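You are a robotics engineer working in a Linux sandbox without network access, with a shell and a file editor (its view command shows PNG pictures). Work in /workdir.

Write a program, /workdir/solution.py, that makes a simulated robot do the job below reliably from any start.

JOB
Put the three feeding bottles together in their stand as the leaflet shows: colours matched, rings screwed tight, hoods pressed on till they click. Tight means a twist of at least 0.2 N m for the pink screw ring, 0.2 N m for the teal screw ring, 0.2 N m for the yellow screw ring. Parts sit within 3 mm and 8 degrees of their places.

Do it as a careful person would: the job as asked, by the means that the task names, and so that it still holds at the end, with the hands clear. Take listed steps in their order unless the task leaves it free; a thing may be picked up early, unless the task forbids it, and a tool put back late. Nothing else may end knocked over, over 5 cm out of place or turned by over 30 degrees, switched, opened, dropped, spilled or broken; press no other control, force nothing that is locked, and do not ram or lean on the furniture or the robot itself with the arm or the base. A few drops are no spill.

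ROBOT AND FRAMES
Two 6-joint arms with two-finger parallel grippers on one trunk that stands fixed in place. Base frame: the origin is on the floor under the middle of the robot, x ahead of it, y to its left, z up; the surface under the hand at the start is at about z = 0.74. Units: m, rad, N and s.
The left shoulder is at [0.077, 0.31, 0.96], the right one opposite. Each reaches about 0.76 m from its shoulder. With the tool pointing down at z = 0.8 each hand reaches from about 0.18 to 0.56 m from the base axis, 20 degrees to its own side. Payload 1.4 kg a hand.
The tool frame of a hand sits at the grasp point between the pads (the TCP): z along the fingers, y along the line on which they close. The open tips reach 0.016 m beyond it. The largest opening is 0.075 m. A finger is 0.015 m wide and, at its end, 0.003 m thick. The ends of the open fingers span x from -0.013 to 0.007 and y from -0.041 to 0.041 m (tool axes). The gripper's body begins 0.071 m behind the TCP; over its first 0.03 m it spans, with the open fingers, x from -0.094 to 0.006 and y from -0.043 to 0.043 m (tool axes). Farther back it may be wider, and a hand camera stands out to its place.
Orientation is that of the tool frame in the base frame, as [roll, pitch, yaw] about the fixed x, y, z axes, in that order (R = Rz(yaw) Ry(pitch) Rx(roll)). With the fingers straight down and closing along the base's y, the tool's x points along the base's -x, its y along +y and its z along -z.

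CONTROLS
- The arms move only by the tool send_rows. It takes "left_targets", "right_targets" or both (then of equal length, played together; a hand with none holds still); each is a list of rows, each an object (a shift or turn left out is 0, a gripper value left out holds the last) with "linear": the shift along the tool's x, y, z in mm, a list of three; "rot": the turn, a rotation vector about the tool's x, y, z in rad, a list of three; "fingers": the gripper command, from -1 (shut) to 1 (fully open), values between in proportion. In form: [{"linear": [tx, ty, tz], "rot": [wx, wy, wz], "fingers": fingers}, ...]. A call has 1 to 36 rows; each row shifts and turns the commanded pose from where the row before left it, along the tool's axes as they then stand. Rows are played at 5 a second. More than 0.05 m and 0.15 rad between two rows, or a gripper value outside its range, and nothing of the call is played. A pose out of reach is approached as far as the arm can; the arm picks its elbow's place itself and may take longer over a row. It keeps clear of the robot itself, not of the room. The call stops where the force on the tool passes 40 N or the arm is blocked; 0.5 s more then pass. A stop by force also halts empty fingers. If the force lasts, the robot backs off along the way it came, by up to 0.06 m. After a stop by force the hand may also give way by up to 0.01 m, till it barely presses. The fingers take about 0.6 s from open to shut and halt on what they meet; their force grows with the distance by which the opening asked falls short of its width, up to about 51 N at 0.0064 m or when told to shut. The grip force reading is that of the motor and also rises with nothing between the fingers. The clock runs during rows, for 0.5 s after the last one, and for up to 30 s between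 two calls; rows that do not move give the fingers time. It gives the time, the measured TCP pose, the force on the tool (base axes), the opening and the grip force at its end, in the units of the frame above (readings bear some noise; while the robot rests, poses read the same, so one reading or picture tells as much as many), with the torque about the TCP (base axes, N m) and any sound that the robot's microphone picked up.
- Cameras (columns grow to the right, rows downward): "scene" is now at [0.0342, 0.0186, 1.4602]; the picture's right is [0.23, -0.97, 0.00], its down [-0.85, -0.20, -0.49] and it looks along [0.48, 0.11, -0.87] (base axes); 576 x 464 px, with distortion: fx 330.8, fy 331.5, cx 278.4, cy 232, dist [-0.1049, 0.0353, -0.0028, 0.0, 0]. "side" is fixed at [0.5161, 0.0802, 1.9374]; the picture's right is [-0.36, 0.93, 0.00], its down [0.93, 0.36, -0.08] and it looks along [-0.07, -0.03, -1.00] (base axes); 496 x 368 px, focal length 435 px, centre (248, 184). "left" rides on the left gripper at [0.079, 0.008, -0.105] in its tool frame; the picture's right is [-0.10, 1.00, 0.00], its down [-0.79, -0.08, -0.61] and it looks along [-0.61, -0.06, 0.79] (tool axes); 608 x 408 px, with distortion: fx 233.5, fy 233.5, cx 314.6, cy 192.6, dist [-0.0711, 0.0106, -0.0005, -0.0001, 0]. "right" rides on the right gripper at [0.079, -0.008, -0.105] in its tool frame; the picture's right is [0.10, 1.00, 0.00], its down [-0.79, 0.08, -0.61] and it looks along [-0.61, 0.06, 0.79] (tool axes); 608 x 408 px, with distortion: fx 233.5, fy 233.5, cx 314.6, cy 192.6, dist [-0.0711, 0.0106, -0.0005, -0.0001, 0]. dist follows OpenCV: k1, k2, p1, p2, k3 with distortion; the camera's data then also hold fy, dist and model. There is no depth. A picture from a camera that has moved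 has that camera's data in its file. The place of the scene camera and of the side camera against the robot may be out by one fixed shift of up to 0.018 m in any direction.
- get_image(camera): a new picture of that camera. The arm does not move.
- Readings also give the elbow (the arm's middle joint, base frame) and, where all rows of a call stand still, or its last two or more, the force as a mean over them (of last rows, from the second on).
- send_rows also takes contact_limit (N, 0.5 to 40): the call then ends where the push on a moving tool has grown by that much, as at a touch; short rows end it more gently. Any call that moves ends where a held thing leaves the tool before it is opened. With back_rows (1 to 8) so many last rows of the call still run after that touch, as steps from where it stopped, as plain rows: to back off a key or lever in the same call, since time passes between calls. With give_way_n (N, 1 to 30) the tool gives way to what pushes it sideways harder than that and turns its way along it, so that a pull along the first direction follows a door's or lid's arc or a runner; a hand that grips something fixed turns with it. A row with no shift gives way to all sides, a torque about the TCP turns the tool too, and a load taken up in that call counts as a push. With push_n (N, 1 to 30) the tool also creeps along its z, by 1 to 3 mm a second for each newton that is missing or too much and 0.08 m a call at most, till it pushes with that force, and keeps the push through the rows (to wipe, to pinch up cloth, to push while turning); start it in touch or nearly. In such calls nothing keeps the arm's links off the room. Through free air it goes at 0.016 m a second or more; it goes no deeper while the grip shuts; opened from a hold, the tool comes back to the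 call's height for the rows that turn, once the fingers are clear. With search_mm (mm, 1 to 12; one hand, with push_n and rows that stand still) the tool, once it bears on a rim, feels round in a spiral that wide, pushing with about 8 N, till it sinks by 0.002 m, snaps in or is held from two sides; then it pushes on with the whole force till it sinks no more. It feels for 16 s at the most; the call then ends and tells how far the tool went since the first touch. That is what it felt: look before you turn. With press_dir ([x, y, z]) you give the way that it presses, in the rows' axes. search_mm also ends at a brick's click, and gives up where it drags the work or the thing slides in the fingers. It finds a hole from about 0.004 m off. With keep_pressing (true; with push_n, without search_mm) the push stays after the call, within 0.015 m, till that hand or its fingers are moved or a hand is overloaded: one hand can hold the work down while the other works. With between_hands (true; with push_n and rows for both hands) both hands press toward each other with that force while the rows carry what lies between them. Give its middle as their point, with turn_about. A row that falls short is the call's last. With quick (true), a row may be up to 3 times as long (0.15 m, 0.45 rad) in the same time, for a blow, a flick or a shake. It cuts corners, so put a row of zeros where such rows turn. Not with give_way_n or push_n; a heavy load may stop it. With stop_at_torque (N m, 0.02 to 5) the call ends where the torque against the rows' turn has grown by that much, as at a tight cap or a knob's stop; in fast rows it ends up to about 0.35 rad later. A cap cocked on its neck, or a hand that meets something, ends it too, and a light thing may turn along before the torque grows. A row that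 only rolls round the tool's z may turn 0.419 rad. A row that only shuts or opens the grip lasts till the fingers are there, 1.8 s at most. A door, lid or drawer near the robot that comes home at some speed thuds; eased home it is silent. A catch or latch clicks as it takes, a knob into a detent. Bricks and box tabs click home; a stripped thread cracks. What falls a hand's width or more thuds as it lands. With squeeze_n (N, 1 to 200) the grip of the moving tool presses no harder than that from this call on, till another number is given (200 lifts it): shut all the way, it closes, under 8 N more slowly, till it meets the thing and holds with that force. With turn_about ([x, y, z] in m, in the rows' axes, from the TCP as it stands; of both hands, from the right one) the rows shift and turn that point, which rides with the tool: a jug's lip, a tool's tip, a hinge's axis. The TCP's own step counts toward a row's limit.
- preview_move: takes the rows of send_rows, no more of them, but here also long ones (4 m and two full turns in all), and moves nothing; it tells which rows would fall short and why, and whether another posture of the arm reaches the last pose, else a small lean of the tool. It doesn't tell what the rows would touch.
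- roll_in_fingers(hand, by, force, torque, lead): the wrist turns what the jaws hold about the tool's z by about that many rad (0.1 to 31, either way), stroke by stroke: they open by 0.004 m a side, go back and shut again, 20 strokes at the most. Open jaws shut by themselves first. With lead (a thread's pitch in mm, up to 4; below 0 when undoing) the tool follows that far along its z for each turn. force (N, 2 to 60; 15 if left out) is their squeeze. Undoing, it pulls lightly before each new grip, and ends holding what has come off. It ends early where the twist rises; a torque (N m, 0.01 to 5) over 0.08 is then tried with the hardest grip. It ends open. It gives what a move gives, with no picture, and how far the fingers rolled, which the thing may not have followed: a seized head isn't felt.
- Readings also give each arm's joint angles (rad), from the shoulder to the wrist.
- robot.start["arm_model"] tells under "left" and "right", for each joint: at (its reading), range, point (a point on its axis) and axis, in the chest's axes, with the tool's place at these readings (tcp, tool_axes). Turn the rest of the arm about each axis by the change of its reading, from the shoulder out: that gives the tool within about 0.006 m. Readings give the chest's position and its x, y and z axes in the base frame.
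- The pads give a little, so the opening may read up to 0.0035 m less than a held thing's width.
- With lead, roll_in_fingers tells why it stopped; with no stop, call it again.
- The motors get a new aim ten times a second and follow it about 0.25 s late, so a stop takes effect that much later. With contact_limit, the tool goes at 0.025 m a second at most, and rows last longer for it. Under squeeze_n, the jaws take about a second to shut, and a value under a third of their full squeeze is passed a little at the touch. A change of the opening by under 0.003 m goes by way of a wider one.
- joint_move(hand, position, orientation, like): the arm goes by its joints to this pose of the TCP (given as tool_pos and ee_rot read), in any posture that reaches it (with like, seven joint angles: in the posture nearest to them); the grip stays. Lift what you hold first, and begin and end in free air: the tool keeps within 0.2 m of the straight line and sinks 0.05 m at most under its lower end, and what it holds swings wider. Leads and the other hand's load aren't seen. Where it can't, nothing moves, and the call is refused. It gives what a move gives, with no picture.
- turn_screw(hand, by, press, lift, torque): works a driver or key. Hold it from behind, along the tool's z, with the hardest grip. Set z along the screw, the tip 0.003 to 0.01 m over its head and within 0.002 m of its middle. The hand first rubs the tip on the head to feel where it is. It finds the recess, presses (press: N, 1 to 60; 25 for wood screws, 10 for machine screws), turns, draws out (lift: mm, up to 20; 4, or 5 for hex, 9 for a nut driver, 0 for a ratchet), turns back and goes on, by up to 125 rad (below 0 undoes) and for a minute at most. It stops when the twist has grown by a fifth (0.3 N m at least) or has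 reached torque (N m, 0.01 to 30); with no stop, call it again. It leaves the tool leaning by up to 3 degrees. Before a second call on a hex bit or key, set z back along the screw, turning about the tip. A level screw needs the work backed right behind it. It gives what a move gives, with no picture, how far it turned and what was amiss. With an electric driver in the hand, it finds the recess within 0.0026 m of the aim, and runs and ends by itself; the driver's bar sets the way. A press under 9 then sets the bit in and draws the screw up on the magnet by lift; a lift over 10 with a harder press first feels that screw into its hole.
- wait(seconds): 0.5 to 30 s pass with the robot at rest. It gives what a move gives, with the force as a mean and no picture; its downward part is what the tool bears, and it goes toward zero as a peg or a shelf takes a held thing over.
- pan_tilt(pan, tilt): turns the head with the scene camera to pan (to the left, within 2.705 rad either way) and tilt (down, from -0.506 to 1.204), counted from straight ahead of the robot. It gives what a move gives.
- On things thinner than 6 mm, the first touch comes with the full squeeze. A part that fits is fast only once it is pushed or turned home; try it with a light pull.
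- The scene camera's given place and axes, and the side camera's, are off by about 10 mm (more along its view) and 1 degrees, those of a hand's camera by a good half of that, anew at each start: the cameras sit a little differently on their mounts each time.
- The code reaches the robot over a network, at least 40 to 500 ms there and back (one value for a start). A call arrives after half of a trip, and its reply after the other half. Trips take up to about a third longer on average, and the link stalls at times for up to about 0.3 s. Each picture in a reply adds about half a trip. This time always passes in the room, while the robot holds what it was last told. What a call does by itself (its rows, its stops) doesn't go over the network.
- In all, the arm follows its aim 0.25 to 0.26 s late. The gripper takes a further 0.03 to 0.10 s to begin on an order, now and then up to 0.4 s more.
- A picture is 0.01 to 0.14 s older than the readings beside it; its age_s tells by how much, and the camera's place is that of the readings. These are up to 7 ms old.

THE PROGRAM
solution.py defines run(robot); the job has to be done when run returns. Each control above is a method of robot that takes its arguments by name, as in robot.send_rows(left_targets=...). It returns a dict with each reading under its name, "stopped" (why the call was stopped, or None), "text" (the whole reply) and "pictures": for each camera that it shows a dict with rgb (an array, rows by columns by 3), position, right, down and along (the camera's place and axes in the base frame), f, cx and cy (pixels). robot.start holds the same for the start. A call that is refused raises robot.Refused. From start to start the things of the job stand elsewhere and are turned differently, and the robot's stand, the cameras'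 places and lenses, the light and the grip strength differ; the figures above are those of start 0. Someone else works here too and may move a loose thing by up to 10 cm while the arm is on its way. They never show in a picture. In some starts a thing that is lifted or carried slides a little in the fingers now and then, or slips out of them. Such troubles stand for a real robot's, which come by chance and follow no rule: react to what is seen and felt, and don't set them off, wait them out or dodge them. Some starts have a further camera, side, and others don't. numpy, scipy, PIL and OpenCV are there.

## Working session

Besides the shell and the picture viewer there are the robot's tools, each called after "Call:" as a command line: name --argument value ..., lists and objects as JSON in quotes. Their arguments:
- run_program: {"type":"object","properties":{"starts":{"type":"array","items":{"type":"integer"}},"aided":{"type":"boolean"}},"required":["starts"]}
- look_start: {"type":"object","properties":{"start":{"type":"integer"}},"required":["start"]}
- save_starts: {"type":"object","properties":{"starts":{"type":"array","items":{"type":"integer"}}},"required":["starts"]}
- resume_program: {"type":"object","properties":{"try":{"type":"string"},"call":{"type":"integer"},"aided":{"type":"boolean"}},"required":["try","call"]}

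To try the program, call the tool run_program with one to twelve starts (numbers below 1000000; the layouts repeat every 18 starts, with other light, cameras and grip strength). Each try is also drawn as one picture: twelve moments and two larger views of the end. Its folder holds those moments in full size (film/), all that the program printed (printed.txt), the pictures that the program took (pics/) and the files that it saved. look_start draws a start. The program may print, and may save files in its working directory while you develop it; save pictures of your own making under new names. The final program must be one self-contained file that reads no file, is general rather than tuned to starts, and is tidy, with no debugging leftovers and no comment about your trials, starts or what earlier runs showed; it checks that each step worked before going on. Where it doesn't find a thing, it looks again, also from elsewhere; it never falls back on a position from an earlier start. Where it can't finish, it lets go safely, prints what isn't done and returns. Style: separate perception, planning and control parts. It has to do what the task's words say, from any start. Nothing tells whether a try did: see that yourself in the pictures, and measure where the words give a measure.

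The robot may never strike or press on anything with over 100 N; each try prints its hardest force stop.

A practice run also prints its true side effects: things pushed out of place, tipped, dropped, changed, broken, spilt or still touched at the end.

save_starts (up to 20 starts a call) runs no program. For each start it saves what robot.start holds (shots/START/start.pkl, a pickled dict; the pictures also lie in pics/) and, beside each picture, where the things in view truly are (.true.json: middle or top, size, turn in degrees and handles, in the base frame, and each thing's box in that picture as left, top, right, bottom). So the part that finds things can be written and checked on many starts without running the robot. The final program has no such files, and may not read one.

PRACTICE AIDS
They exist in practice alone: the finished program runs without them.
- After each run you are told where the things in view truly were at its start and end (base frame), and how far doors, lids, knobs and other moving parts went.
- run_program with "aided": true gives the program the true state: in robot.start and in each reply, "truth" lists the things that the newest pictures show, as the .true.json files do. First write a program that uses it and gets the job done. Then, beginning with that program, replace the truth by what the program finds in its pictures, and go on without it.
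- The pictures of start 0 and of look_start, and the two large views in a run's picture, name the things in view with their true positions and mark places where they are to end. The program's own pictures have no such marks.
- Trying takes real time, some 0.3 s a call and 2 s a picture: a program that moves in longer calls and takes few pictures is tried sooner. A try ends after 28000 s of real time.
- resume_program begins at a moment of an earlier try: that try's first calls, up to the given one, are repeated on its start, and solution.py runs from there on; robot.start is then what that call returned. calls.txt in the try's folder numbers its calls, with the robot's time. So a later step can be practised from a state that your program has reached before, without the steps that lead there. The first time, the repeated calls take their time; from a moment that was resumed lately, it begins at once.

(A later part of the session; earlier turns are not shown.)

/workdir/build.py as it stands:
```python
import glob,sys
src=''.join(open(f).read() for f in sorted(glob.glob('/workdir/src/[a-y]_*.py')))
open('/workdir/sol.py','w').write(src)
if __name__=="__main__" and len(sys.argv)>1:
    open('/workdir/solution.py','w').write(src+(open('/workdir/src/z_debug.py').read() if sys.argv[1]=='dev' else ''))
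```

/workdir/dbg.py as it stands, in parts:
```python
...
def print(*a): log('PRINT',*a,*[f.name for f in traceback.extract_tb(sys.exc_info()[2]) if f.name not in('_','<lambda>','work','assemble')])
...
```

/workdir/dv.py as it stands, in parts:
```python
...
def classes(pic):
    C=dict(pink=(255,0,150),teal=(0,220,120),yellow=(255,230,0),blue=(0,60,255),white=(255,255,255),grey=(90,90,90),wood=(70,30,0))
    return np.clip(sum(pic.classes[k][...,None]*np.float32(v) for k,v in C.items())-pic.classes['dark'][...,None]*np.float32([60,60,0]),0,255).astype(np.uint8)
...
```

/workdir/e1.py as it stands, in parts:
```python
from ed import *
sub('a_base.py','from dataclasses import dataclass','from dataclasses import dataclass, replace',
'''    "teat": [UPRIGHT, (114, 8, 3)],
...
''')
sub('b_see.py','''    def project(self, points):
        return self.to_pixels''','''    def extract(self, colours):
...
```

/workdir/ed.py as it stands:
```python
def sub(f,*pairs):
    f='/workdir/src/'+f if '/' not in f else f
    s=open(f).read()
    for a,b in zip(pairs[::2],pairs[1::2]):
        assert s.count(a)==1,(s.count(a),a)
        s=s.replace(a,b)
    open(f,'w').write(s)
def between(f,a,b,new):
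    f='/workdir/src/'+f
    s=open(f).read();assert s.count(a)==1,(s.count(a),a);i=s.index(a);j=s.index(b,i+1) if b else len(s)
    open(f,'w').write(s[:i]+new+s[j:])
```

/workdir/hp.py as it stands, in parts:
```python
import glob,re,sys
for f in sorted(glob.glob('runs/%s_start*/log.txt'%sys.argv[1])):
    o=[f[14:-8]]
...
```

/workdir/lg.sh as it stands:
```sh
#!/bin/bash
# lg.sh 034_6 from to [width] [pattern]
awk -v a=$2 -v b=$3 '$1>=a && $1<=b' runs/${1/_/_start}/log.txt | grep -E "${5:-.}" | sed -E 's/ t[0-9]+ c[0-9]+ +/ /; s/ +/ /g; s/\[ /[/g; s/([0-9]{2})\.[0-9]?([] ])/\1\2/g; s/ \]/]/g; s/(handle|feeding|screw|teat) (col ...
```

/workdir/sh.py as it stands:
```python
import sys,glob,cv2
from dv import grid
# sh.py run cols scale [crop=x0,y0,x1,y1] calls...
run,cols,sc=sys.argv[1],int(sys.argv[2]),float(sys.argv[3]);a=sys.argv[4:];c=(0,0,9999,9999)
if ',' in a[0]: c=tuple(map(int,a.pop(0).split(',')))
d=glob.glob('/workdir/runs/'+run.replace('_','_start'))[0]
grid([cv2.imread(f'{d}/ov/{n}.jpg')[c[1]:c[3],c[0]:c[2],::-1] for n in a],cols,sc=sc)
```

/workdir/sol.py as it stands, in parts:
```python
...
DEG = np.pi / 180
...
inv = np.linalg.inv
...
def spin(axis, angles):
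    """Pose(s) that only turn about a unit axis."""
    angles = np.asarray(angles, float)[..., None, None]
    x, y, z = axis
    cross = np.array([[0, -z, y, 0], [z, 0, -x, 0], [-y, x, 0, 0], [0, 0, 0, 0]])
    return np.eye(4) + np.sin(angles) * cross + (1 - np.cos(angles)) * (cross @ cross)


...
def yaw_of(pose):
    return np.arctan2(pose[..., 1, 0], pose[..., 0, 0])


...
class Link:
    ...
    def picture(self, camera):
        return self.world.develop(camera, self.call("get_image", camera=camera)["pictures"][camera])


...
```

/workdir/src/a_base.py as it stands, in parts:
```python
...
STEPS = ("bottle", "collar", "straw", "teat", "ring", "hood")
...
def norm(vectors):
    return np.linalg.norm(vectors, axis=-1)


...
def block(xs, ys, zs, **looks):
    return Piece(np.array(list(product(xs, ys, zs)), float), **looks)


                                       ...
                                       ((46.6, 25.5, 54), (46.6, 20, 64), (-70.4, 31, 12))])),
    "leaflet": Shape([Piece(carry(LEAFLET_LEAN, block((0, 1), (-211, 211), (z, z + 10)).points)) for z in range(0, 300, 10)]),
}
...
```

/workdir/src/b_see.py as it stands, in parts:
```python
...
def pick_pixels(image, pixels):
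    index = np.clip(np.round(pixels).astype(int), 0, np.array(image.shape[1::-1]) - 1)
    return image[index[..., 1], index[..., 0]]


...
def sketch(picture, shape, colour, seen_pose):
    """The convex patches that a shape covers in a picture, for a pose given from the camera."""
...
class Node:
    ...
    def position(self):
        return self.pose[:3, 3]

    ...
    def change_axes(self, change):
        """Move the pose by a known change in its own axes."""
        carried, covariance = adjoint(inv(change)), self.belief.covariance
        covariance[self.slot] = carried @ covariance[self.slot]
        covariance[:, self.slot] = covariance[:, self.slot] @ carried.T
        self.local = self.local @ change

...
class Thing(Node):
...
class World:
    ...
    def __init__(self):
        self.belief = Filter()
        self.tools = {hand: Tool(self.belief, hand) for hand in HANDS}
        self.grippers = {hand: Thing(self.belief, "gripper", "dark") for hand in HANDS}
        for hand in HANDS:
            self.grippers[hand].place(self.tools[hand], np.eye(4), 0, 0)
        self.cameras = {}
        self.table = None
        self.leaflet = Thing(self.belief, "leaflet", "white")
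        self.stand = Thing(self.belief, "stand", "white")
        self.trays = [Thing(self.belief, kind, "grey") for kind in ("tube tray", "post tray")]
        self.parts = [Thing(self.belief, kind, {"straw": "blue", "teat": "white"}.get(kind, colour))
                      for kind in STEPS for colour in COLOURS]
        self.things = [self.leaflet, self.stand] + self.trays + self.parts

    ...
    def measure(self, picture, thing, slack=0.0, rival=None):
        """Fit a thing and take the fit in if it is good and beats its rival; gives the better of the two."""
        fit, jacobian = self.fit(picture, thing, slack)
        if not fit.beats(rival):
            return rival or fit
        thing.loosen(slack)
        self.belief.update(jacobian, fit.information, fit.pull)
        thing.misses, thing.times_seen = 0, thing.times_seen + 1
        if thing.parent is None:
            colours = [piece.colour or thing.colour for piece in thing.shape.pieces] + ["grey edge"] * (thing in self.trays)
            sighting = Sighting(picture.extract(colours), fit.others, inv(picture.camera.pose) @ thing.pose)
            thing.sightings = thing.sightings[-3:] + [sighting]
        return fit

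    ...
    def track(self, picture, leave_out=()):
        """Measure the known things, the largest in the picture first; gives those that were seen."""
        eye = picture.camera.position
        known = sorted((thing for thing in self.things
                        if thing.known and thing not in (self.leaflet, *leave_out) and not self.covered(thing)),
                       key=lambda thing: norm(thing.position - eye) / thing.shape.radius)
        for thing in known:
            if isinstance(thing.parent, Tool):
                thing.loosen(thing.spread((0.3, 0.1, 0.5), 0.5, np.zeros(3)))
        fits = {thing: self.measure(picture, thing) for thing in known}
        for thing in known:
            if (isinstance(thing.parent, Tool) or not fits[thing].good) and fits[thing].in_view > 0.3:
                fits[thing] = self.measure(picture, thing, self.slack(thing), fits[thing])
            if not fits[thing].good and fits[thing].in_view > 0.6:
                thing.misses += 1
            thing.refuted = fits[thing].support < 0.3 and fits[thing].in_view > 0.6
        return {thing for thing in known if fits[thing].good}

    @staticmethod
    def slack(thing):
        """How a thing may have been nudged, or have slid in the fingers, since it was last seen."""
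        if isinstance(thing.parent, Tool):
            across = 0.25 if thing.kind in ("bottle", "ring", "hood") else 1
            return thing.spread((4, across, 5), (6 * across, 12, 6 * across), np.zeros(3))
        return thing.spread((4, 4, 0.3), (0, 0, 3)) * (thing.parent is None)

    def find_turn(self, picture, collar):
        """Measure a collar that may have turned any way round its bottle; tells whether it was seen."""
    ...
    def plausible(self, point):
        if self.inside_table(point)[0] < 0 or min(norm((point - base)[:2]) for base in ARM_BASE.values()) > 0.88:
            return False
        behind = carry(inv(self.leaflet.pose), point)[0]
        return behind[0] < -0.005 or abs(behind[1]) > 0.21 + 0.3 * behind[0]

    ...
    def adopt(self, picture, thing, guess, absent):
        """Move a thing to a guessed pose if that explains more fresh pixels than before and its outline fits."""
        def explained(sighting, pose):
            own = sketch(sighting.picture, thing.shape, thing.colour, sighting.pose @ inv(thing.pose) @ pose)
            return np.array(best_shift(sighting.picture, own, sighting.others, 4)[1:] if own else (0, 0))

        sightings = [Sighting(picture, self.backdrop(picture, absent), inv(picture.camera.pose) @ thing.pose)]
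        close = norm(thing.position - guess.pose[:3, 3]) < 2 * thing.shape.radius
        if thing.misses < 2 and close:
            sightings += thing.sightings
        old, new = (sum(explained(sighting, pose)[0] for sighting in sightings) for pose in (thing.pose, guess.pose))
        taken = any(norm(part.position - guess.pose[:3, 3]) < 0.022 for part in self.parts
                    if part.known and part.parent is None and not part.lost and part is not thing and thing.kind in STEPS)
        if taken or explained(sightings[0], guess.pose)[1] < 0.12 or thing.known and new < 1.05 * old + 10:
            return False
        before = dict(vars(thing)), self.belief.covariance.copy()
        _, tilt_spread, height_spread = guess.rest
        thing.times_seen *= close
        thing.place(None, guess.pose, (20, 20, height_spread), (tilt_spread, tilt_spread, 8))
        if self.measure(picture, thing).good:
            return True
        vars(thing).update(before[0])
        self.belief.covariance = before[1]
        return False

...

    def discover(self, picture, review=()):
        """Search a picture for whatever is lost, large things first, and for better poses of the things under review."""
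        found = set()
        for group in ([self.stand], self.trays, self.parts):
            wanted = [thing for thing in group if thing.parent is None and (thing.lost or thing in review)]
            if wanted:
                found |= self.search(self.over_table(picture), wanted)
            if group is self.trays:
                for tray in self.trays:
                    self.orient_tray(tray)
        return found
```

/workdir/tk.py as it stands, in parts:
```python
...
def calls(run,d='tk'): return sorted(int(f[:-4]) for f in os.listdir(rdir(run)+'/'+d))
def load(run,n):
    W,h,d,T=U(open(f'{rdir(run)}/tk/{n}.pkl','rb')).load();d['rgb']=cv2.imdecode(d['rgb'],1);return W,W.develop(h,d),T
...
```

```bash
cd /workdir && P='look|found|PRINT|HARD|MOVED'; ./lg.sh 046_80 64 94 170 $P; echo; ./lg.sh 046_81 118 130 170 $P; echo; ./lg.sh 046_82 128 178 170 $P; echo; ./lg.sh 046_88 114 162 170 'found|PRINT|HARD|MOVED'
```

```text
65 look right 0 d [0. 0. 0.] bad blue_straw(1.0 0.33 0.5 4) blue_straw(1.0 0.28 0.3 1)
67 look right 5 d [0.2 -0.3 0.1] bad blue_straw(1.0 0.31 0.5 0) blue_straw(1.0 0.26 0.5 1)
70 look right 7 d [-0.2 0.3 0.] bad blue_straw(1.0 0.30 0.6 1) blue_straw(1.0 0.37 0.4 2)
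70 PRINT the blue straw is not where it was _run pick
72 look scene 20 d bad blue_straw(1.0 0.60 0.4 0)
74 look right 4 d [0.2 -0.2 0.3] bad blue_straw(1.0 0.13 0.4 1) blue_straw(1.0 0.38 0.4 3)
76 look right 5 d [-0.1 -0.2 -0.2] bad blue_straw(1.0 0.28 0.4 1) blue_straw(1.0 0.30 0.5 1)
78 look right 8 d [0.3 -0.2 0.7] bad
80 look right 2 d [-0.1 -0.3 -0.4] bad blue_straw(0.9 0.00 0.0 0) blue_straw(1.0 0.15 0.2 1)
80 PRINT the blue straw has moved _run pick
82 look right 0 d [0. 0. 0.] bad blue_straw(1.0 0.21 0.3 0) blue_straw(1.0 0.19 0.1 0)
84 look right 1 d [0.1 0.1 0.1] bad blue_straw(1.0 0.54 0.6 1)
86 look right 1 d [0. 0. -0.1] bad blue_straw(1.0 0.21 0.3 1) blue_straw(1.0 0.56 0.4 0)
86 PRINT the blue straw is not where it was _run pick
88 look scene 20 d bad blue_straw(1.0 0.57 0.4 0)
91 look right 2 d [0.4 -0.1 0.6] bad
94 look right 2 d [-0.6 1.5 -0.8] bad

119 look right 8 d [0.6 -0.7 -0.1] bad
119 HARD teat [758 326 759] y0 t0 true [361 315 760] y167 t0 inf
121 look scene 18 d bad blue_straw(1.0 0.00 0.0 0) blue_straw(1.0 0.60 0.4 0)
123 look right 11 d [-0.1 0.1 -0.4] bad blue_straw(1.0 0.00 0.0 0)
125 look right 10 d [0.3 -0.4 -0.1] bad blue_straw(1.0 0.00 0.0 0)
127 look right 2 d [-0. 0.3 -0.3] bad
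129 look right 3 d [0.3 -0.1 0.2] bad

128 look left 10 d [0.3 -0.8 0.3] bad teal_ring(0.9 0.47 0.4 0) teal_hood(0.9 0.00 0.0 0)
130 look left 14 d [-0.1 0.1 0.1] bad blue_straw(0.9 0.53 0.6 0)
132 look left 12 d [0. -0.4 0.2] bad blue_straw(1.0 0.48 0.6 0)
132 PRINT the yellow hood is not where it was _run pick
134 look scene 19 d bad blue_straw(1.0 0.69 0.4 0)
136 look right 16 d [0. -0.4 0.2] bad
138 look right 8 d [-0.2 0.4 0.] bad
140 look right 14 d [0. -0.4 -0.3] bad
142 look right 8 d [-0.2 0.3 -0.1] bad
144 look right 14 d [0.1 0.2 -0.4] bad
146 look right 17 d [0.5 0.1 0.9] bad
149 look left 6 d [0.1 0.4 0.1] bad
151 look left 6 d [-0.5 0.3 -0.4] bad
153 look left 6 d [0.5 -0.1 0.5] bad
155 look left 3 d [0.5 -0. -0.1] bad
157 look left 4 d [0. 0. 0.3] bad
159 look left 6 d [-0. -0.1 -0.1] bad
161 look left 11 d [0.3 -0.3 -0.2] bad
163 look left 11 d [-0.4 0.2 -0.4] bad
165 look left 13 d [-0. -0.4 0.4] bad
165 PRINT the yellow hood is not where it was _run pick
167 look scene 19 d bad blue_straw(1.0 0.69 0.4 0)
167 found hood [366 -56 777] y-104 t19 -
169 look right 7 d [-0.2 -0.4 -0.4] bad
171 look right 6 d [-0.1 0.4 0.1] bad
173 look right 12 d [-0.1 -0.2 -0.2] bad
176 look left 9 d [-1.4 -0.3 1.2] bad
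178 look left 7 d [-0.6 -0.5 0.9] bad

121 PRINT the white teat is not where it was _run pick
145 PRINT the white teat is not where it was _run pick
147 found teat [322 -569 753] y-127 t111 true [506 -457 760] y-68 t0
155 found teat [506 -457 759] y0 t0 true [506 -457 760] y-68 t0
```

```bash
cd /workdir && python3 sh.py 046_80 3 0.9 65 67 70 78 80 84 && cp v/a.png v/b.png; python3 sh.py 046_82 3 0.9 47 49 128 130 132 178; grep -h "HARD\|SURVEY" runs/046_start8[1258]/log.txt | cut -c1-150
```

```text
43 t80 c28 SURVEY missing ['white leaflet', 'white teat']
43 t80 c33 HARD blue straw [ 610.8 -119.6  761.2] y-10 t80 true [ 609 -118  761] y-9 t82 15
74 t160 c56 HARD blue straw [ 745.4 -204.9  753.5] y157 t77 true [ 742 -203  753] y161 t76 30
97 t213 c69 HARD white teat [ 619.9 -414.9  759.8] y0 t0 true [ 615 -415  760] y90 t0 11
119 t256 c74 HARD white teat [758.2 326.4 759.6] y0 t0 true [361 315 760] y167 t0 inf
181 t422 c146 HARD teal hood [ 573.6 -310.2  769.7] y0 t0 - 11
201 t460 c151 HARD yellow hood [ 782.  -298.9  765.9] y0 t0 - 32
43 t93 c30 SURVEY missing ['white leaflet']
43 t93 c32 HARD blue straw [ 531.5 -128.9  759.3] y-23 t81 true [ 529 -130  760] y3 t82 16
85 t211 c64 HARD white teat [ 342.7 -209.5  763.8] y0 t0 true [ 344 -211  764] y-90 t0 9
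104 t256 c72 HARD pink hood [702.8 -46.3 765.9] y0 t0 true [701 -47 766] y-74 t0 8
125 t303 c77 HARD yellow hood [335.8 368.1 765.9] y0 t0 - 17
44 t90 c28 SURVEY missing ['white leaflet']
44 t90 c30 HARD blue straw [ 575.5 -202.8  757.3] y-21 t76 true [ 569 -195  757] y-24 t76 11
67 t145 c41 HARD blue straw [606.6 117.1 753.6] y-41 t77 true [599 124 753] y-40 t76 13
90 t203 c56 HARD blue straw [589.2 -83.4 758.1] y160 t85 true [581 -75 758] y159 t85 20
129 t304 c76 HARD white teat [ 411.6 -469.1  759.6] y0 t0 true [ 405 -461  760] y175 t0 10
150 t352 c82 HARD pink hood [ 674.6 -415.2  765.9] y0 t0 true [ 667 -405  766] y178 t0 20
173 t399 c87 HARD teal hood [ 738.7 -247.   766. ] y0 t0 - inf
204 t472 c116 HARD yellow hood [ 588.  -434.4  765.6] y0 t0 - inf
43 t84 c29 SURVEY missing ['white leaflet', 'white teat']
43 t84 c31 HARD blue straw [ 671.1 -439.5  754.5] y-52 t76 true [ 671 -439  753] y-56 t76 14
65 t134 c41 HARD blue straw [ 710.7 -403.2  755. ] y114 t80 true [ 709 -402  753] y-78 t76 74
89 t189 c54 HARD blue straw [637.2  25.6 753.3] y81 t77 true [634  26 753] y86 t76 26
111 t241 c64 HARD white teat [762.5 205.3 759.9] y0 t0 true [ 739 -248  760] y112 t0 inf
177 t408 c128 HARD white teat [ 741.4 -249.6  760. ] y0 t0 true [ 739 -248  760] y112 t0 19
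217 t482 c135 HARD pink ring [ 382.8 -433.   749.6] y0 t0 true [ 382 -433  750] y-16 t0 inf[ WARN:0@0.022] global loadsave.cpp:275 findDecoder imread_('/workdir/runs/046_start82/ov/47.jpg'): can't open/read file: check file path/integrity
Traceback (most recent call last):
  File "/workdir/sh.py", line 7, in <module>
    grid([cv2.imread(f'{d}/ov/{n}.jpg')[c[1]:c[3],c[0]:c[2],::-1] for n in a],cols,sc=sc)
          ~~~~~~~~~~~~~~~~~~~~~~~~~~~~~^^^^^^^^^^^^^^^^^^^^^^^^^^
TypeError: 'NoneType' object is not subscriptable
```

View /workdir/v/b.png

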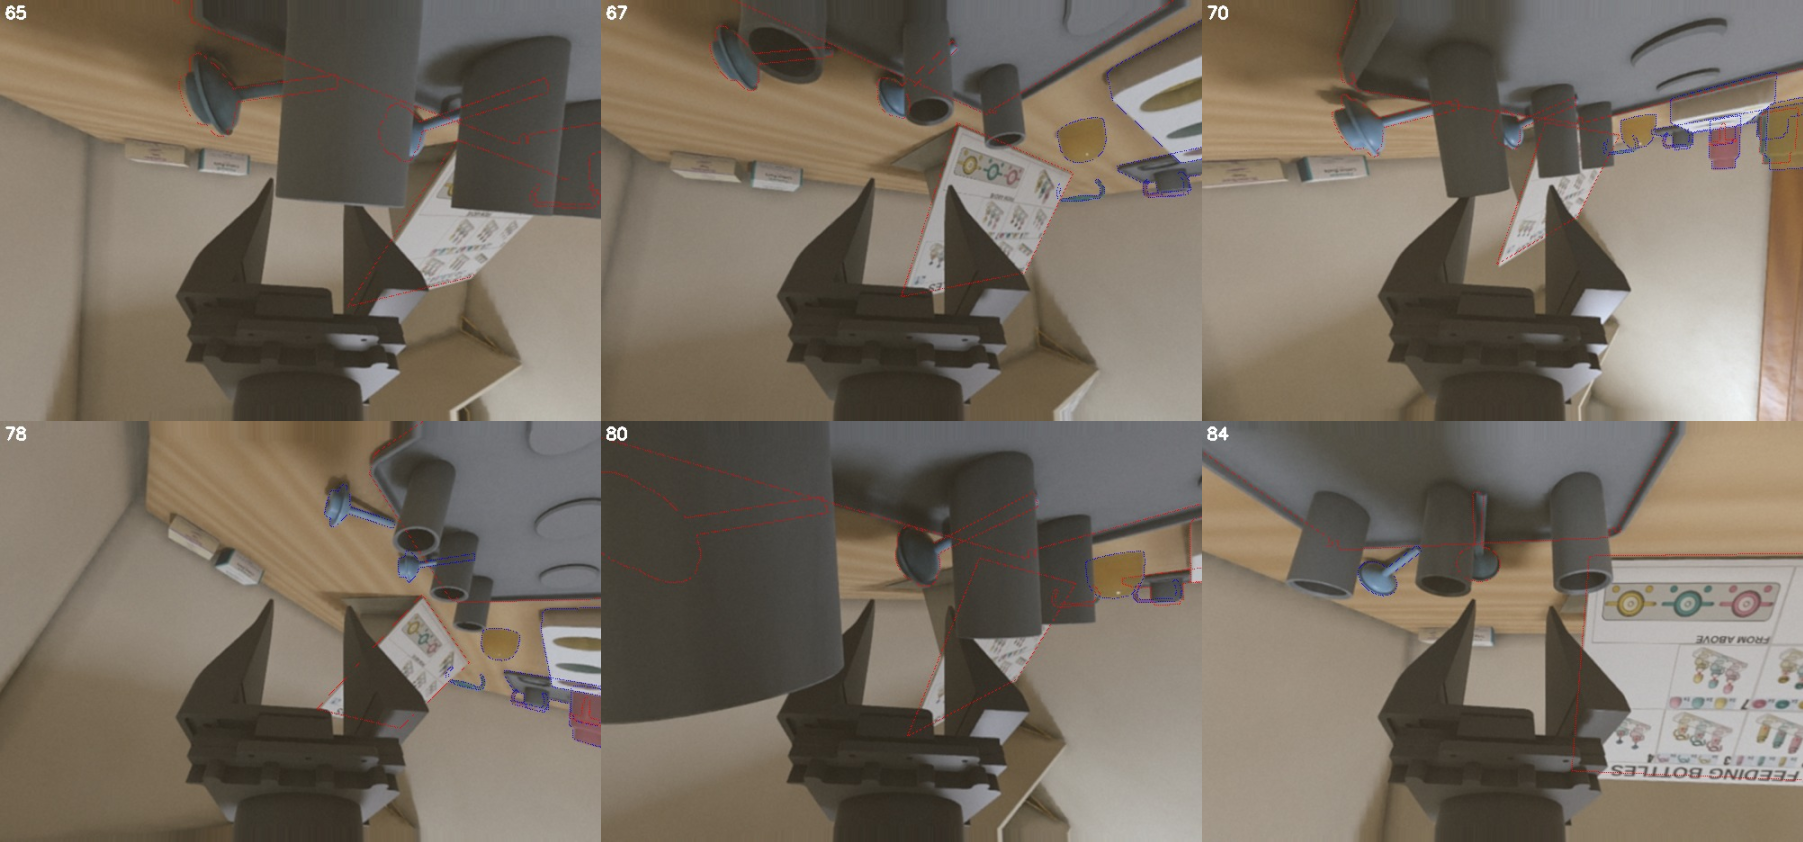

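View /workdir/v/a.png

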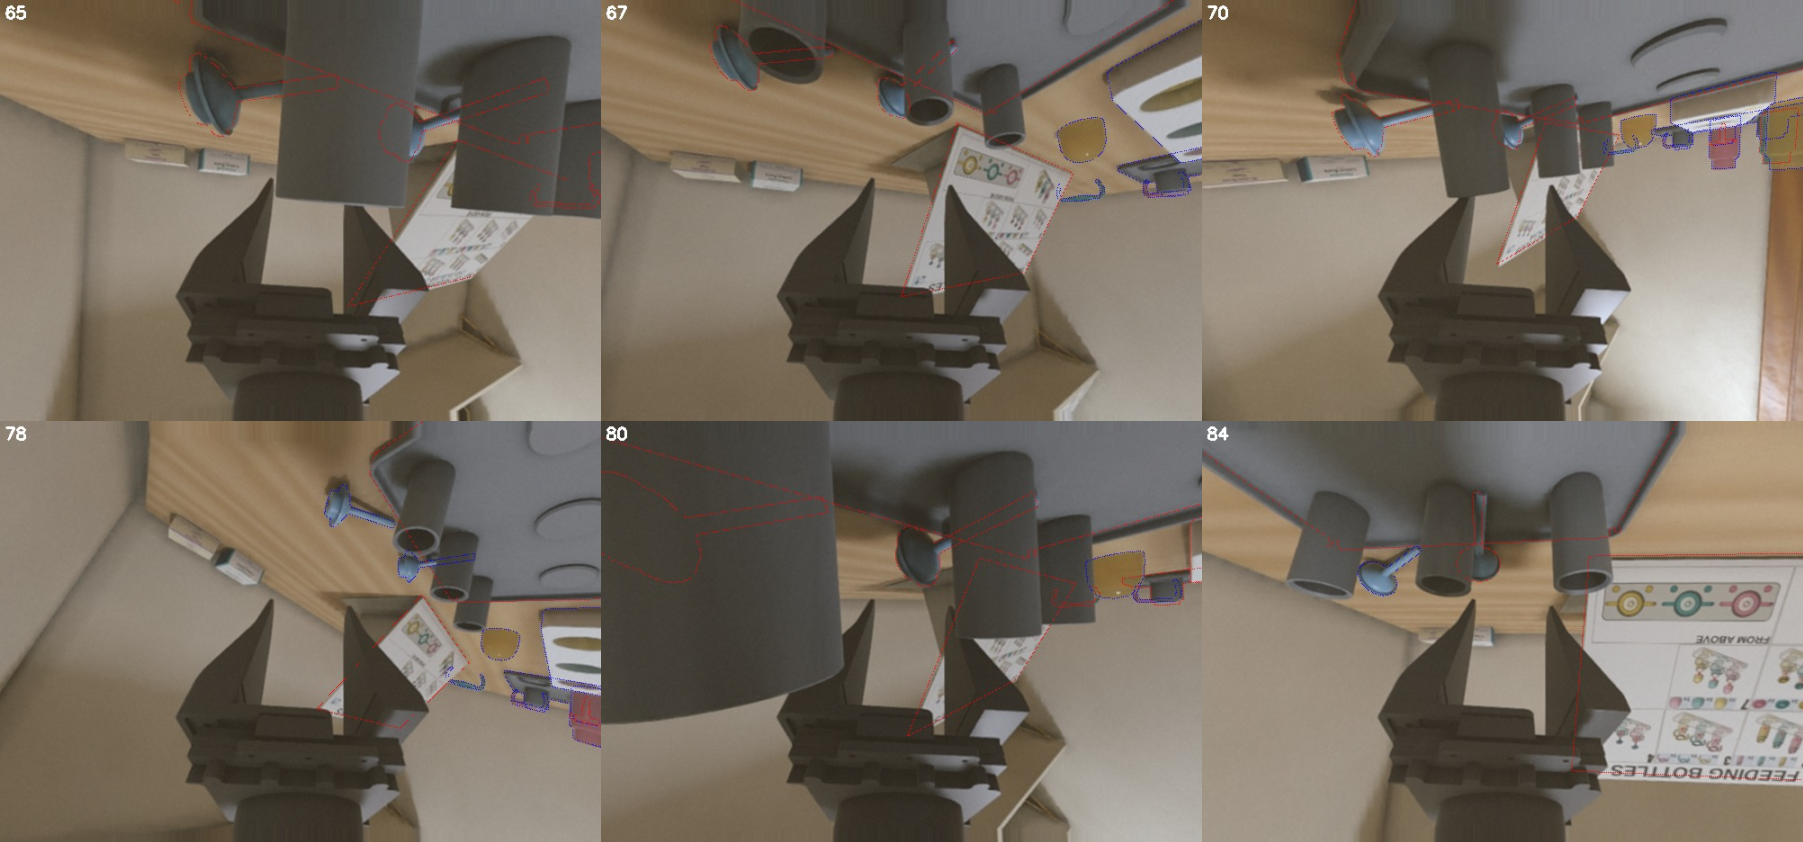

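```bash
cd /workdir && cat tk.py; cat > t52.py <<'EOF'
import sys,glob
from tk import *
for d in sorted(glob.glob('runs/%s_start*'%sys.argv[1])):
    r=d[5:].replace('start','');o=[];last=None
    for n in calls(r,'tk')[:int(sys.argv[2])]:
        W=load(r,n)[0];y=[int(round(yaw_of(t.pose)/DEG/10)*10)%360 if t.known else None for t in W.trays]
        if y!=last: o.append('%d:%s'%(n,y));last=y
    print(r,*o)
EOF
python3 t52.py 046 60
```

```text
import os;os.environ['OPENBLAS_NUM_THREADS']='1'
import pickle,glob,cv2,numpy as np,sol as S
from sol import *
from dv import grid,showfit,overlay,classes
np.set_printoptions(precision=1,suppress=True,linewidth=200)
class U(pickle.Unpickler):
    def persistent_load(s,i):
        if i[0]=='pic':
            p=Picture.__new__(Picture);p.focal,p.centre,p.size=i[1:4];p.valid=np.unpackbits(i[4])[:p.size.prod()].reshape(p.size[::-1]).astype(bool);return p
        return None if i[0]=='robot' else getattr(S,i[1]) if i[0]=='class' else SHAPES[i[1]] if i[0]=='shape' else []
def rdir(run): return glob.glob('/workdir/runs/'+run.replace('_','_start'))[0]
def calls(run,d='tk'): return sorted(int(f[:-4]) for f in os.listdir(rdir(run)+'/'+d))
def load(run,n):
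    W,h,d,T=U(open(f'{rdir(run)}/tk/{n}.pkl','rb')).load();d['rgb']=cv2.imdecode(d['rgb'],1);return W,W.develop(h,d),T
def job(run,n): return U(open(f'{rdir(run)}/st/{n}.pkl','rb')).load()
def true(p,T):
    L=[t for t in T if t['name'].split()[-1]==p.kind and (t['name'].split()[0] not in COLOURS or t['name'].split()[0]==p.colour)]
    if not L: return None
    t=min(L,key=lambda t:norm(p.position-t['centre']));return shift(t['centre'])@spin(Z,t['yaw']*DEG)@spin(X,t['tilt']*DEG)
046_72 20:[180, None] 22:[0, 0]
046_73 20:[0, 0]
046_76 20:[0, 0]
046_78 20:[0, 0]
046_79 21:[0, 0]
046_80 20:[0, None] 24:[0, 0] 63:[180, 0] 91:[0, 0] 179:[0, 180] 189:[0, 0]
046_81 20:[0, 0]
046_82 20:[0, 0]
046_85 20:[0, 0] 143:[180, 0] 153:[0, 0]
046_87 20:[0, 0] 76:[0, 180] 85:[0, 0]
046_88 20:[0, 0]
046_89 20:[0, 0]
```

```bash
cd /workdir && python3 - <<'EOF'
from ed import *
sub('b_see.py','''        if thing.parent is None:
            colours = [piece.colour or thing.colour for piece in thing.shape.pieces] + ["grey edge"] * (thing in self.trays)
''','''        if thing in self.trays:
            self.orient_tray(picture, thing)
        if thing.parent is None:
            colours = [piece.colour or thing.colour for piece in thing.shape.pieces]
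''',
'''            if group is self.trays:
                for tray in self.trays:
                    self.orient_tray(tray)
''','',
'''        self.parts = [Thing(''','''        self.facings = dict.fromkeys(self.trays, np.zeros(3))
        self.parts = [Thing(''')
between('b_see.py','''    @staticmethod
    def orient_tray(tray):''','''    def discover(''','''    def orient_tray(self, picture, tray):
        """A tray's outline is the same when turned round; the edges of its fixtures, over all sightings, tell how it stands."""
        half_turn = spin(Z, np.pi)
        for pose in (tray.pose, tray.pose @ half_turn):
            patches = sketch(picture, tray.shape, tray.colour, inv(picture.camera.pose) @ pose)
            edges = sum(pick_pixels(picture.classes["grey edge"], patch.pixels).mean() for patch in patches if not patch.sharp)
            self.facings[tray] = self.facings[tray] + edges * pose[:3, 0]
        if self.facings[tray] @ tray.pose[:3, 0] < 0:
            tray.change_axes(half_turn)
            tray.sightings = []

''')
EOF
python3 build.py; ./lg.sh 046_82 0 44 250 'found|hood'; echo; ./lg.sh 046_81 0 44 250 'found|teat';echo; ./lg.sh 046_88 0 44 250 'found|teat'; ls runs/046_start81/ov | sort -n | head -14 | tr '\n' ' '; python3 sh.py 046_81 3 0.9 20 22 24 26 28 30
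```

```text
6 found 18
20 found hood [343 371 766] y0 t0 - straw [488 35 753] y152 t83 true [477 32 758] y150 t86
22 found bottle [343 369 801] y0 t0 true [332 366 802] y-121 t0
24 found straw [535 -130 758] y-23 t81 true [529 -130 760] y3 t82
26 found straw [326 45 754] y-101 t78 true [318 44 753] y-104 t76

6 found 19
20 found hood [782 -299 766] y0 t0 - bottle [447 178 801] y0 t0 true [447 180 802] y137 t0
22 found teat [757 323 759] y0 t0 true [341 158 760] y45 t0
24 found straw [746 -204 754] y156 t79 true [742 -203 753] y161 t76
26 found teat [620 -417 759] y0 t0 true [615 -415 760] y90 t0
35 look left 13 d [0.5 -2.5 0.7] bad white_teat(0.8 0.00 0.3 0)
37 look left 5 d [0.6 -0.4 0.7] bad white_teat(1.0 0.00 0.7 0)
43 look left 7 d [-0. -0.4 0.3] bad white_teat(0.8 0.00 0.3 0)
43 SURVEY missing ['white leaflet', 'white teat']

6 found 17
20 found hood [574 -184 770] y0 t0 - bottle [386 153 801] y0 t0 true [379 149 802] y-67 t0 straw [625 -464 754] y71 t78 true [671 -439 753] y-56 t76 straw [714 -411 754] y124 t78 true [710 -403 753] y-75 t76 straw [642 25 753] y81 t78 true [634 26 75
24 found teat [768 222 759] y0 t0 true [739 -248 760] y112 t0
26 found straw [671 -441 754] y-52 t76 true [671 -439 753] y-56 t76
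30 found straw [671 -441 754] y-53 t76 true [671 -439 753] y-56 t76
43 look left 7 d [-0. -0.4 0.5] bad white_teat(1.0 0.29 1.0 0)
43 SURVEY missing ['white leaflet', 'white teat']
20.jpg 22.jpg 24.jpg 26.jpg 28.jpg 30.jpg 33.jpg 35.jpg 37.jpg 39.jpg 41.jpg 43.jpg 46.jpg 49.jpg 
```

View /workdir/v/a.png

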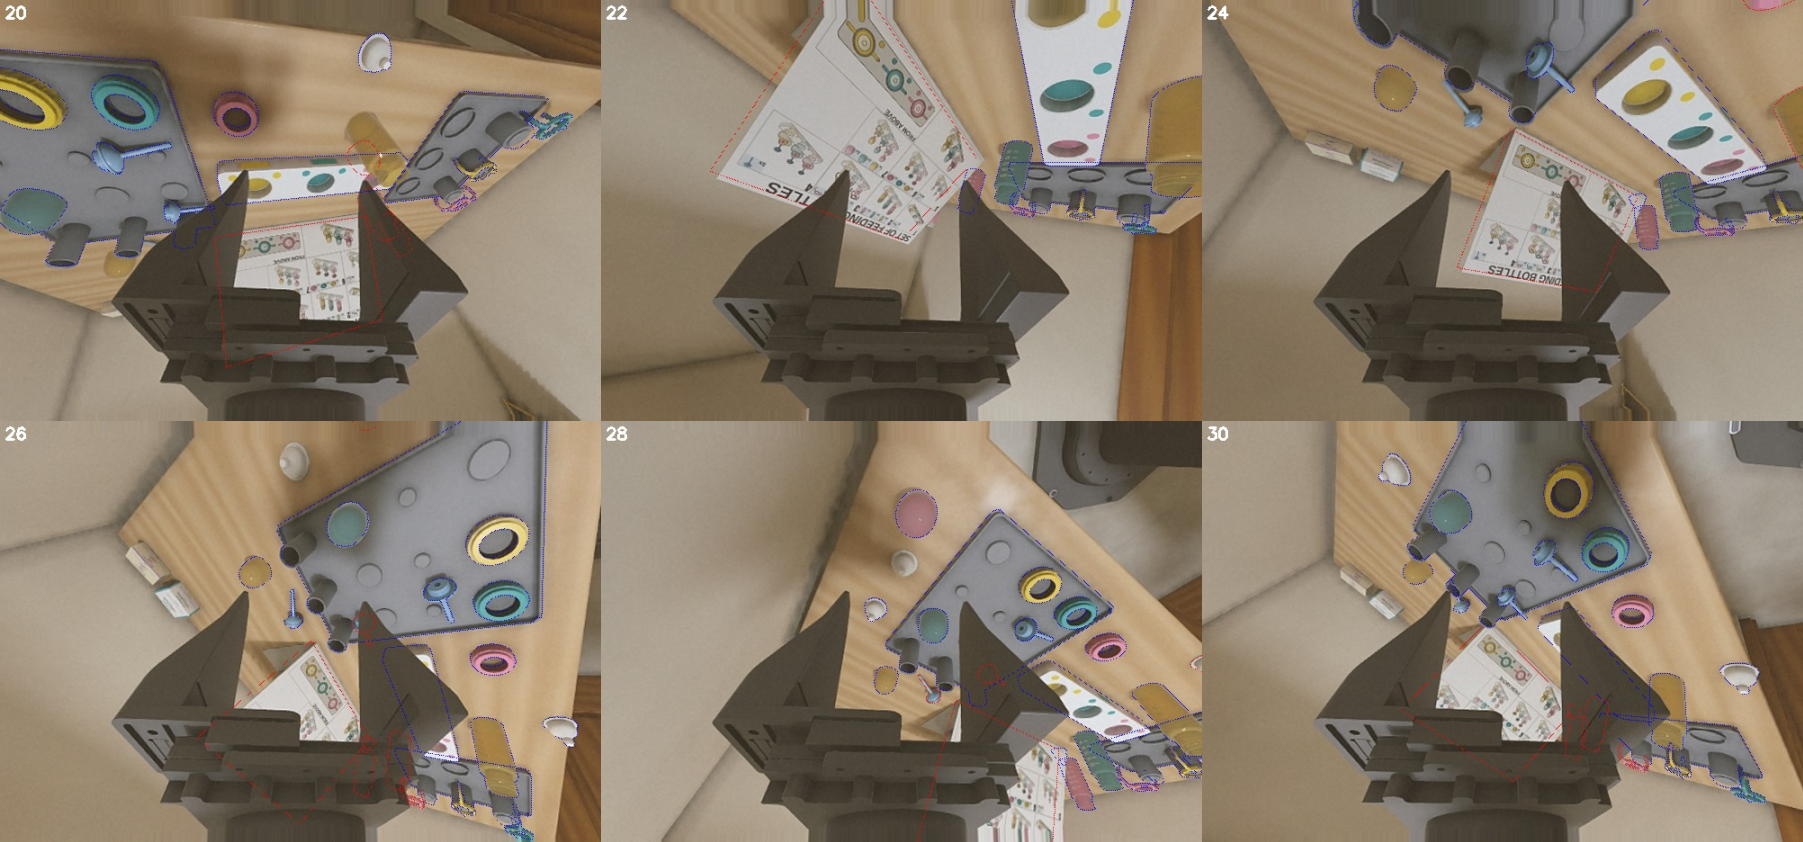

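```bash
cd /workdir && python3 - <<'EOF'
from ed import *
sub('b_see.py','''            thing.refuted = fits[thing].support < 0.3 and fits[thing].in_view > 0.6
''','''            thing.refuted = bool(fits[thing].support < 0.3 and fits[thing].in_view > 0.6)
            thing.times_seen = max(thing.times_seen - thing.refuted, 0)
''',
'''        if self.measure(picture, thing).good:
            return True
''','''        if self.measure(picture, thing).good:
            for part in rivals:
                part.times_seen = 0
            return True
''',
'''        taken = any(norm(part.position - guess.pose[:3, 3]) < 0.022 for part in self.parts
                    if part.known and part.parent is None and not part.lost and part is not thing and thing.kind in STEPS)
''','''        rivals = [part for part in self.parts if part.known and part.parent is None and part is not thing
                  and thing.kind in STEPS and norm((part.position - guess.pose[:3, 3])[:2]) < 0.022]
        taken = any(not part.lost and (abs(part.position[2] - guess.pose[2, 3]) < 0.02 or part.kind == "bottle")
                    for part in rivals)
''',
'return behind[0] < -0.005 or abs(behind[1]) > 0.21 + 0.3 * behind[0]','return behind[0] < -0.01 or abs(behind[1]) > 0.225 + 0.3 * behind[0]')
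sub('a_base.py','block((0, 1), (-211, 211), (z, z + 10))','block((0, 1), (-220, 220), (z, z + 10))')
EOF
python3 build.py; python3 sh.py 046_82 3 0.9 24 46 49 && cp v/a.png v/b.png;  ./lg.sh 046_81 201 225 200; python3 sh.py 046_81 3 0.9 $(ls runs/046_start81/ov | sed 's/.jpg//' | sort -n | awk '$1>201 && $1<225' | head -3); python3 -c "
import cv2,numpy as np
cv2.imwrite('v/a.png',np.vstack([cv2.imread('v/b.png'),cv2.imread('v/a.png')]))"
```

```text
201 look right 12 d [0.1 0.2 0.1] bad
201 OK hood [453 79 766] y15 t1 -
201 HARD hood [782 -298 765] y0 t0 - 32
203 look right 4 d [-0.1 -0.8 -0.6] bad
205 look right 4 d [0.1 0. 0.3] bad
205 pick right hood [781 -299 765] y0 t0 - site 1 cost 29 tilt 61 incl -27 [-3. 88 -60 4. 22 -43]
208 settle 3 [-1.4 -0.7 -3.3] F [-3.2 0.1 0.7] 
211 settle 3 [0.1 -0.4 2.2] F [-3.1 -0.2 1.2] 
212 grip 0.0559 [0.4 0.1 -1.7]
213 glide [-1.3 -0.2 -6.9] F [2.8 -0.8 -0.4] hood [773 -291 786] y30 t26 - gap 0.0559
214 look right 5 d [0.2 -0.5 0.3] bad HELD [6.8 -0.3 7.5] [-53 -3.4 -20]
214 relay [418 270 776]
215 ! {'heard': 'thud', 'stopped in row 26 (right hand)': 'the held thing left the tool; the commanded pose is now the measured one'}
216 ! {'heard': 'thud, thud, thud'}
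216 grip 0.0278 [2.2 1.6 6.1]
216 PRINT the yellow hood slid in the fingers _run set_down hover go travel follow send _check_load
216 relay [418 270 776]
218 grip 0.0 [1.6 0.8 2.9]
218 PRINT the yellow hood slipped out of the fingers _run set_down hover go travel follow send _check_load
218 FIND ['yellow hood']
221 look scene 18 d bad blue_straw(1.0 0.00 0.0 0) blue_straw(1.0 0.57 0.4 0)
223 look right 9 d [-0.2 0.2 -0.3] bad blue_straw(1.0 0.00 0.0 0)
225 look right 5 d [0.2 -0.2 0.2] bad
```

View /workdir/v/a.png

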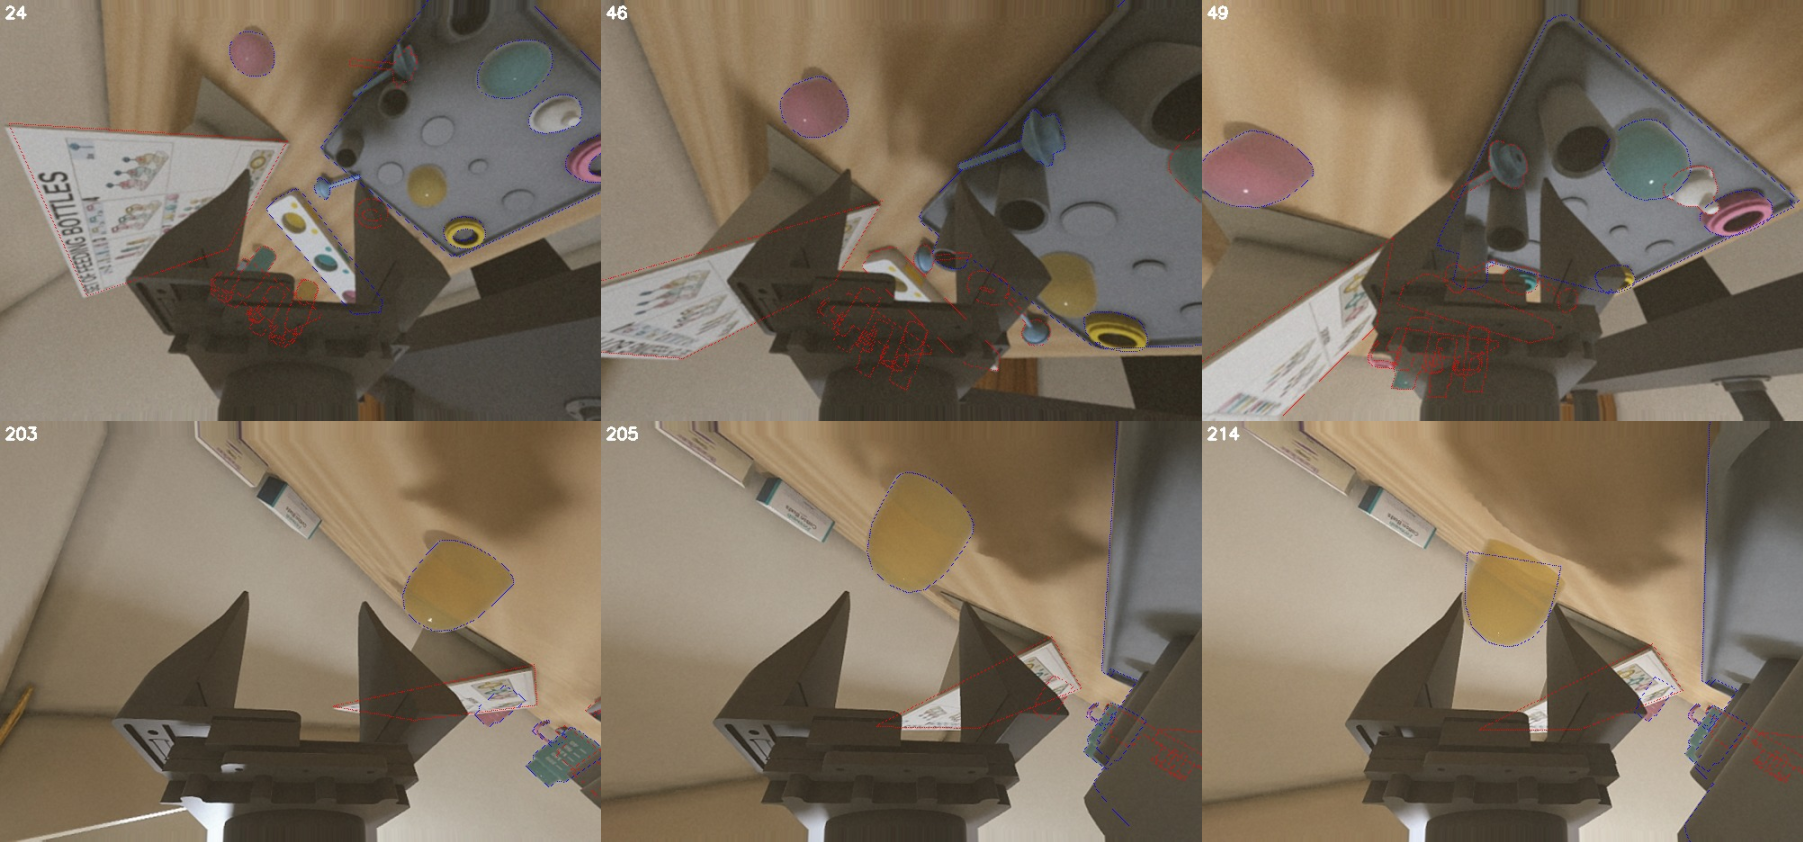

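```bash
cd /workdir && ./lg.sh 046_73 92 125 170 'pick|settle|MOVED'; ./lg.sh 046_85 95 108 170 'pick|settle|MOVED'; ./lg.sh 046_88 182 204 170 'pick|settle|MOVED'; ./lg.sh 046_72 61 74 170; cat mv.py; python3 mv.py 046_73 92 104; grep -h MOVED runs/046_start*/log.txt | grep -v straw | cut -c1-140
```

```text
92 pick right hood [716 -368 765] y0 t0 - site 0 cost 6.2 tilt 42 incl 0 [-5. 76 -49 22 -7. 7.]
95 settle 3 [0.2 0.2 0.2] F [2.2 0. -0.2] 
103 settle 8 [2.6 -0.3 6.1] F [0.9 -0.9 1.1] 
103 PRINT the right hand is held off its aim _run pick close_on settle
107 pick right hood [716 -368 765] y0 t0 - site 1 cost 7.9 tilt 47 incl 0 [-11 74 -46 20 24 -24]
114 settle 7 [1.7 -0.3 6.] F [2.1 -0.4 0.5] 
114 PRINT the right hand is held off its aim _run pick close_on settle
118 pick right hood [716 -368 765] y0 t0 - site 0 cost 10 tilt 41 incl 0 [-5. 77 -50 23 -7. 7.]
120 settle 2 [0.4 0.4 -1.2] F [2.7 0.3 0.9] 
121 settle 1 [0. 0.4 -0.5] F [0.7 -0.8 -0.2] 
95 pick right straw [588 -83 758] y160 t85 true [581 -75 758] y159 t85 site 10 cost 19 tilt 33 incl -15 [30 70 -42 34 -18 1.]
99 settle 4 [0.7 -1.3 -1.] F [-2.3 -0.2 0.4] 
107 settle 8 [2.1 3. 3.1] F [-0.5 -0.7 0.] 
107 PRINT the right hand is held off its aim _run pick close_on settle
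182 pick right teat [742 -248 760] y0 t0 true [739 -248 760] y112 t0 site 1 cost 16 tilt 53 incl 0 [-1. 76 -47 12 24 -19]
184 settle 2 [-1. -0.1 0.4] F [-0.3 0.2 0.4] 
188 settle 4 [3.2 -0.4 6.4] F [-1.3 0.4 0.5] 
188 PRINT the right hand is held off its aim _run pick close_on settle
193 pick right teat [743 -247 760] y0 t0 true [739 -248 760] y112 t0 site 1 cost 20 tilt 53 incl 0 [-1. 77 -48 12 24 -19]
197 settle 4 [0.7 -1.6 2.8] F [-0.4 0.1 0.6] 
61 look right 5 d [-0.3 -0.7 -0.5] bad
61 pick right straw [616 -81 755] y84 t78 true [622 -88 755] y74 t80 site 8 cost 18 tilt 37 incl 2 [16 74 -47 31 17 -19]
62 settle 1 [0.1 -0.2 1.] F [-0.6 -0.6 0.5] 
66 settle 4 [1. -0.2 0.5] F [-0.5 -0.2 0.1] 
67 MOVED vent straw [622 -88 755] t80 [623 -82 756] t78 close_on grip set_fingers
67 grip 0.0309 [-1.6 2.6 -1.5]
68 glide [0.1 1.6 -3.8] F [-0.2 0.6 0.3] straw [624 -68 769] y48 t53 true [624 -82 781] y74 t78 gap 0.0309
69 look right 5 d [0.2 0.2 0.3] bad blue_straw(0.2 0.00 0.0 0) HELD [17 22 18] [-32 -42 -21]
69 relay [323 199 754]
71 look right 8 d [-0.2 -1.7 -0.2] bad HELD [15 25 9.1] [-31 -47 -1.4]
71 settle 0 [1.4 -5.3 17] F [-1.7 -2.4 0.6] straw [327 196 787] y6 t97 true [331 188 793] y53 t112
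71 PRINT out of the right arm's reach _run set_down settle glide follow
71 relay [370 127 754]
73 look right 6 d [-0.1 0.3 -0.2] bad HELD [15 25 9.1] [-32 -47 -0.6]
from tk import *
def moves(run):
    f=open(rdir(run)+'/moves.pkl','rb');L=[]
    while True:
        try: L.append(pickle.load(f))
        except EOFError: return L
I=lambda v:(np.asarray(v)*1000).round().astype(int)
if __name__=='__main__':
    import sys
    for n,h,st,r0,c0,leads,C,r1,F in moves(sys.argv[1]):
        if int(sys.argv[2])<=n<=int(sys.argv[3]): print(n,h[0],[s for s in st if s in('settle','travel','glide','grip','open','push')][0],'q',(r1/DEG).round().astype(int),'mv',I(r1-r0).clip(-99,99),'lag',I(C[-1]-r1),*(['L',I(leads[0]),I(leads[1])] if len(sys.argv)>4 else []))
93 r settle q [ -4  74 -51  20  -6   5] mv [  2  56  14 -71   3   1] lag [  5  13  16 -14  -1   7]
94 r settle q [ -4  74 -49  19  -7   5] mv [  3   5  33 -12  -4   6] lag [ 4  5 -8 -8 -3  1]
95 r settle q [ -4  74 -52  21  -6   4] mv [ -3   5 -52  30   5  -8] lag [  1  18 -17   5   1  -7]
96 r settle q [ -4  75 -50  18  -6   5] mv [ -1  16  39 -47  -2   3] lag [  1  13   7 -22  -5   5]
97 r settle q [ -4  75 -50  18  -6   5] mv [  2  -2 -12  -6   0   0] lag [-1 25 -7  0 -4 -1]
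98 r settle q [ -4  75 -50  17  -7   5] mv [-1  8  9 -9 -4  1] lag [-1 14 -4 -1  1 -4]
99 r settle q [ -4  76 -52  18  -6   5] mv [  2  11 -34  15   4   1] lag [ -2   2  28 -11   5  -6]
100 r settle q [ -4  75 -48  17  -6   4] mv [ -4 -16  61 -23   5  -6] lag [-1  4 -5 -3 -4 -5]
101 r settle q [ -4  75 -52  19  -7   5] mv [  1  -1 -68  47  -7   9] lag [ -1  16  18 -16  -1   1]
102 r settle q [ -4  75 -49  17  -6   4] mv [ -1   6  50 -36   6 -10] lag [ 0  4 -1 -6  2 -6]
103 r settle q [ -4  75 -51  19  -7   5] mv [  2  -4 -39  24  -5   8] lag [-1 16  9 -8 -2  2]
104 r travel q [ -4  66 -45  28  26 -26] mv [  3 -99  99  99  99 -99] lag [  3  -4  12  -1   7 -11]
104 t256 c73   MOVED pink teat hood [ 720 -139  766] t0 [ 741 -202  766] t0 look_at go travel
136 t318 c93   MOVED teat [748 -87 760] t0 [753 -91 762] t5 close_on grip set_fingers
188 t442 c133   MOVED teat [ 442 -311  764] t0 [ 441 -307  764] t0 hover go travel
188 t442 c133   MOVED pink teat hood [ 554 -275  770] t0 [ 551 -268  770] t0 hover go travel
188 t442 c133   MOVED teal screw ring [ 449 -130  754] t0 [ 443 -126  754] t0 hover go travel
```

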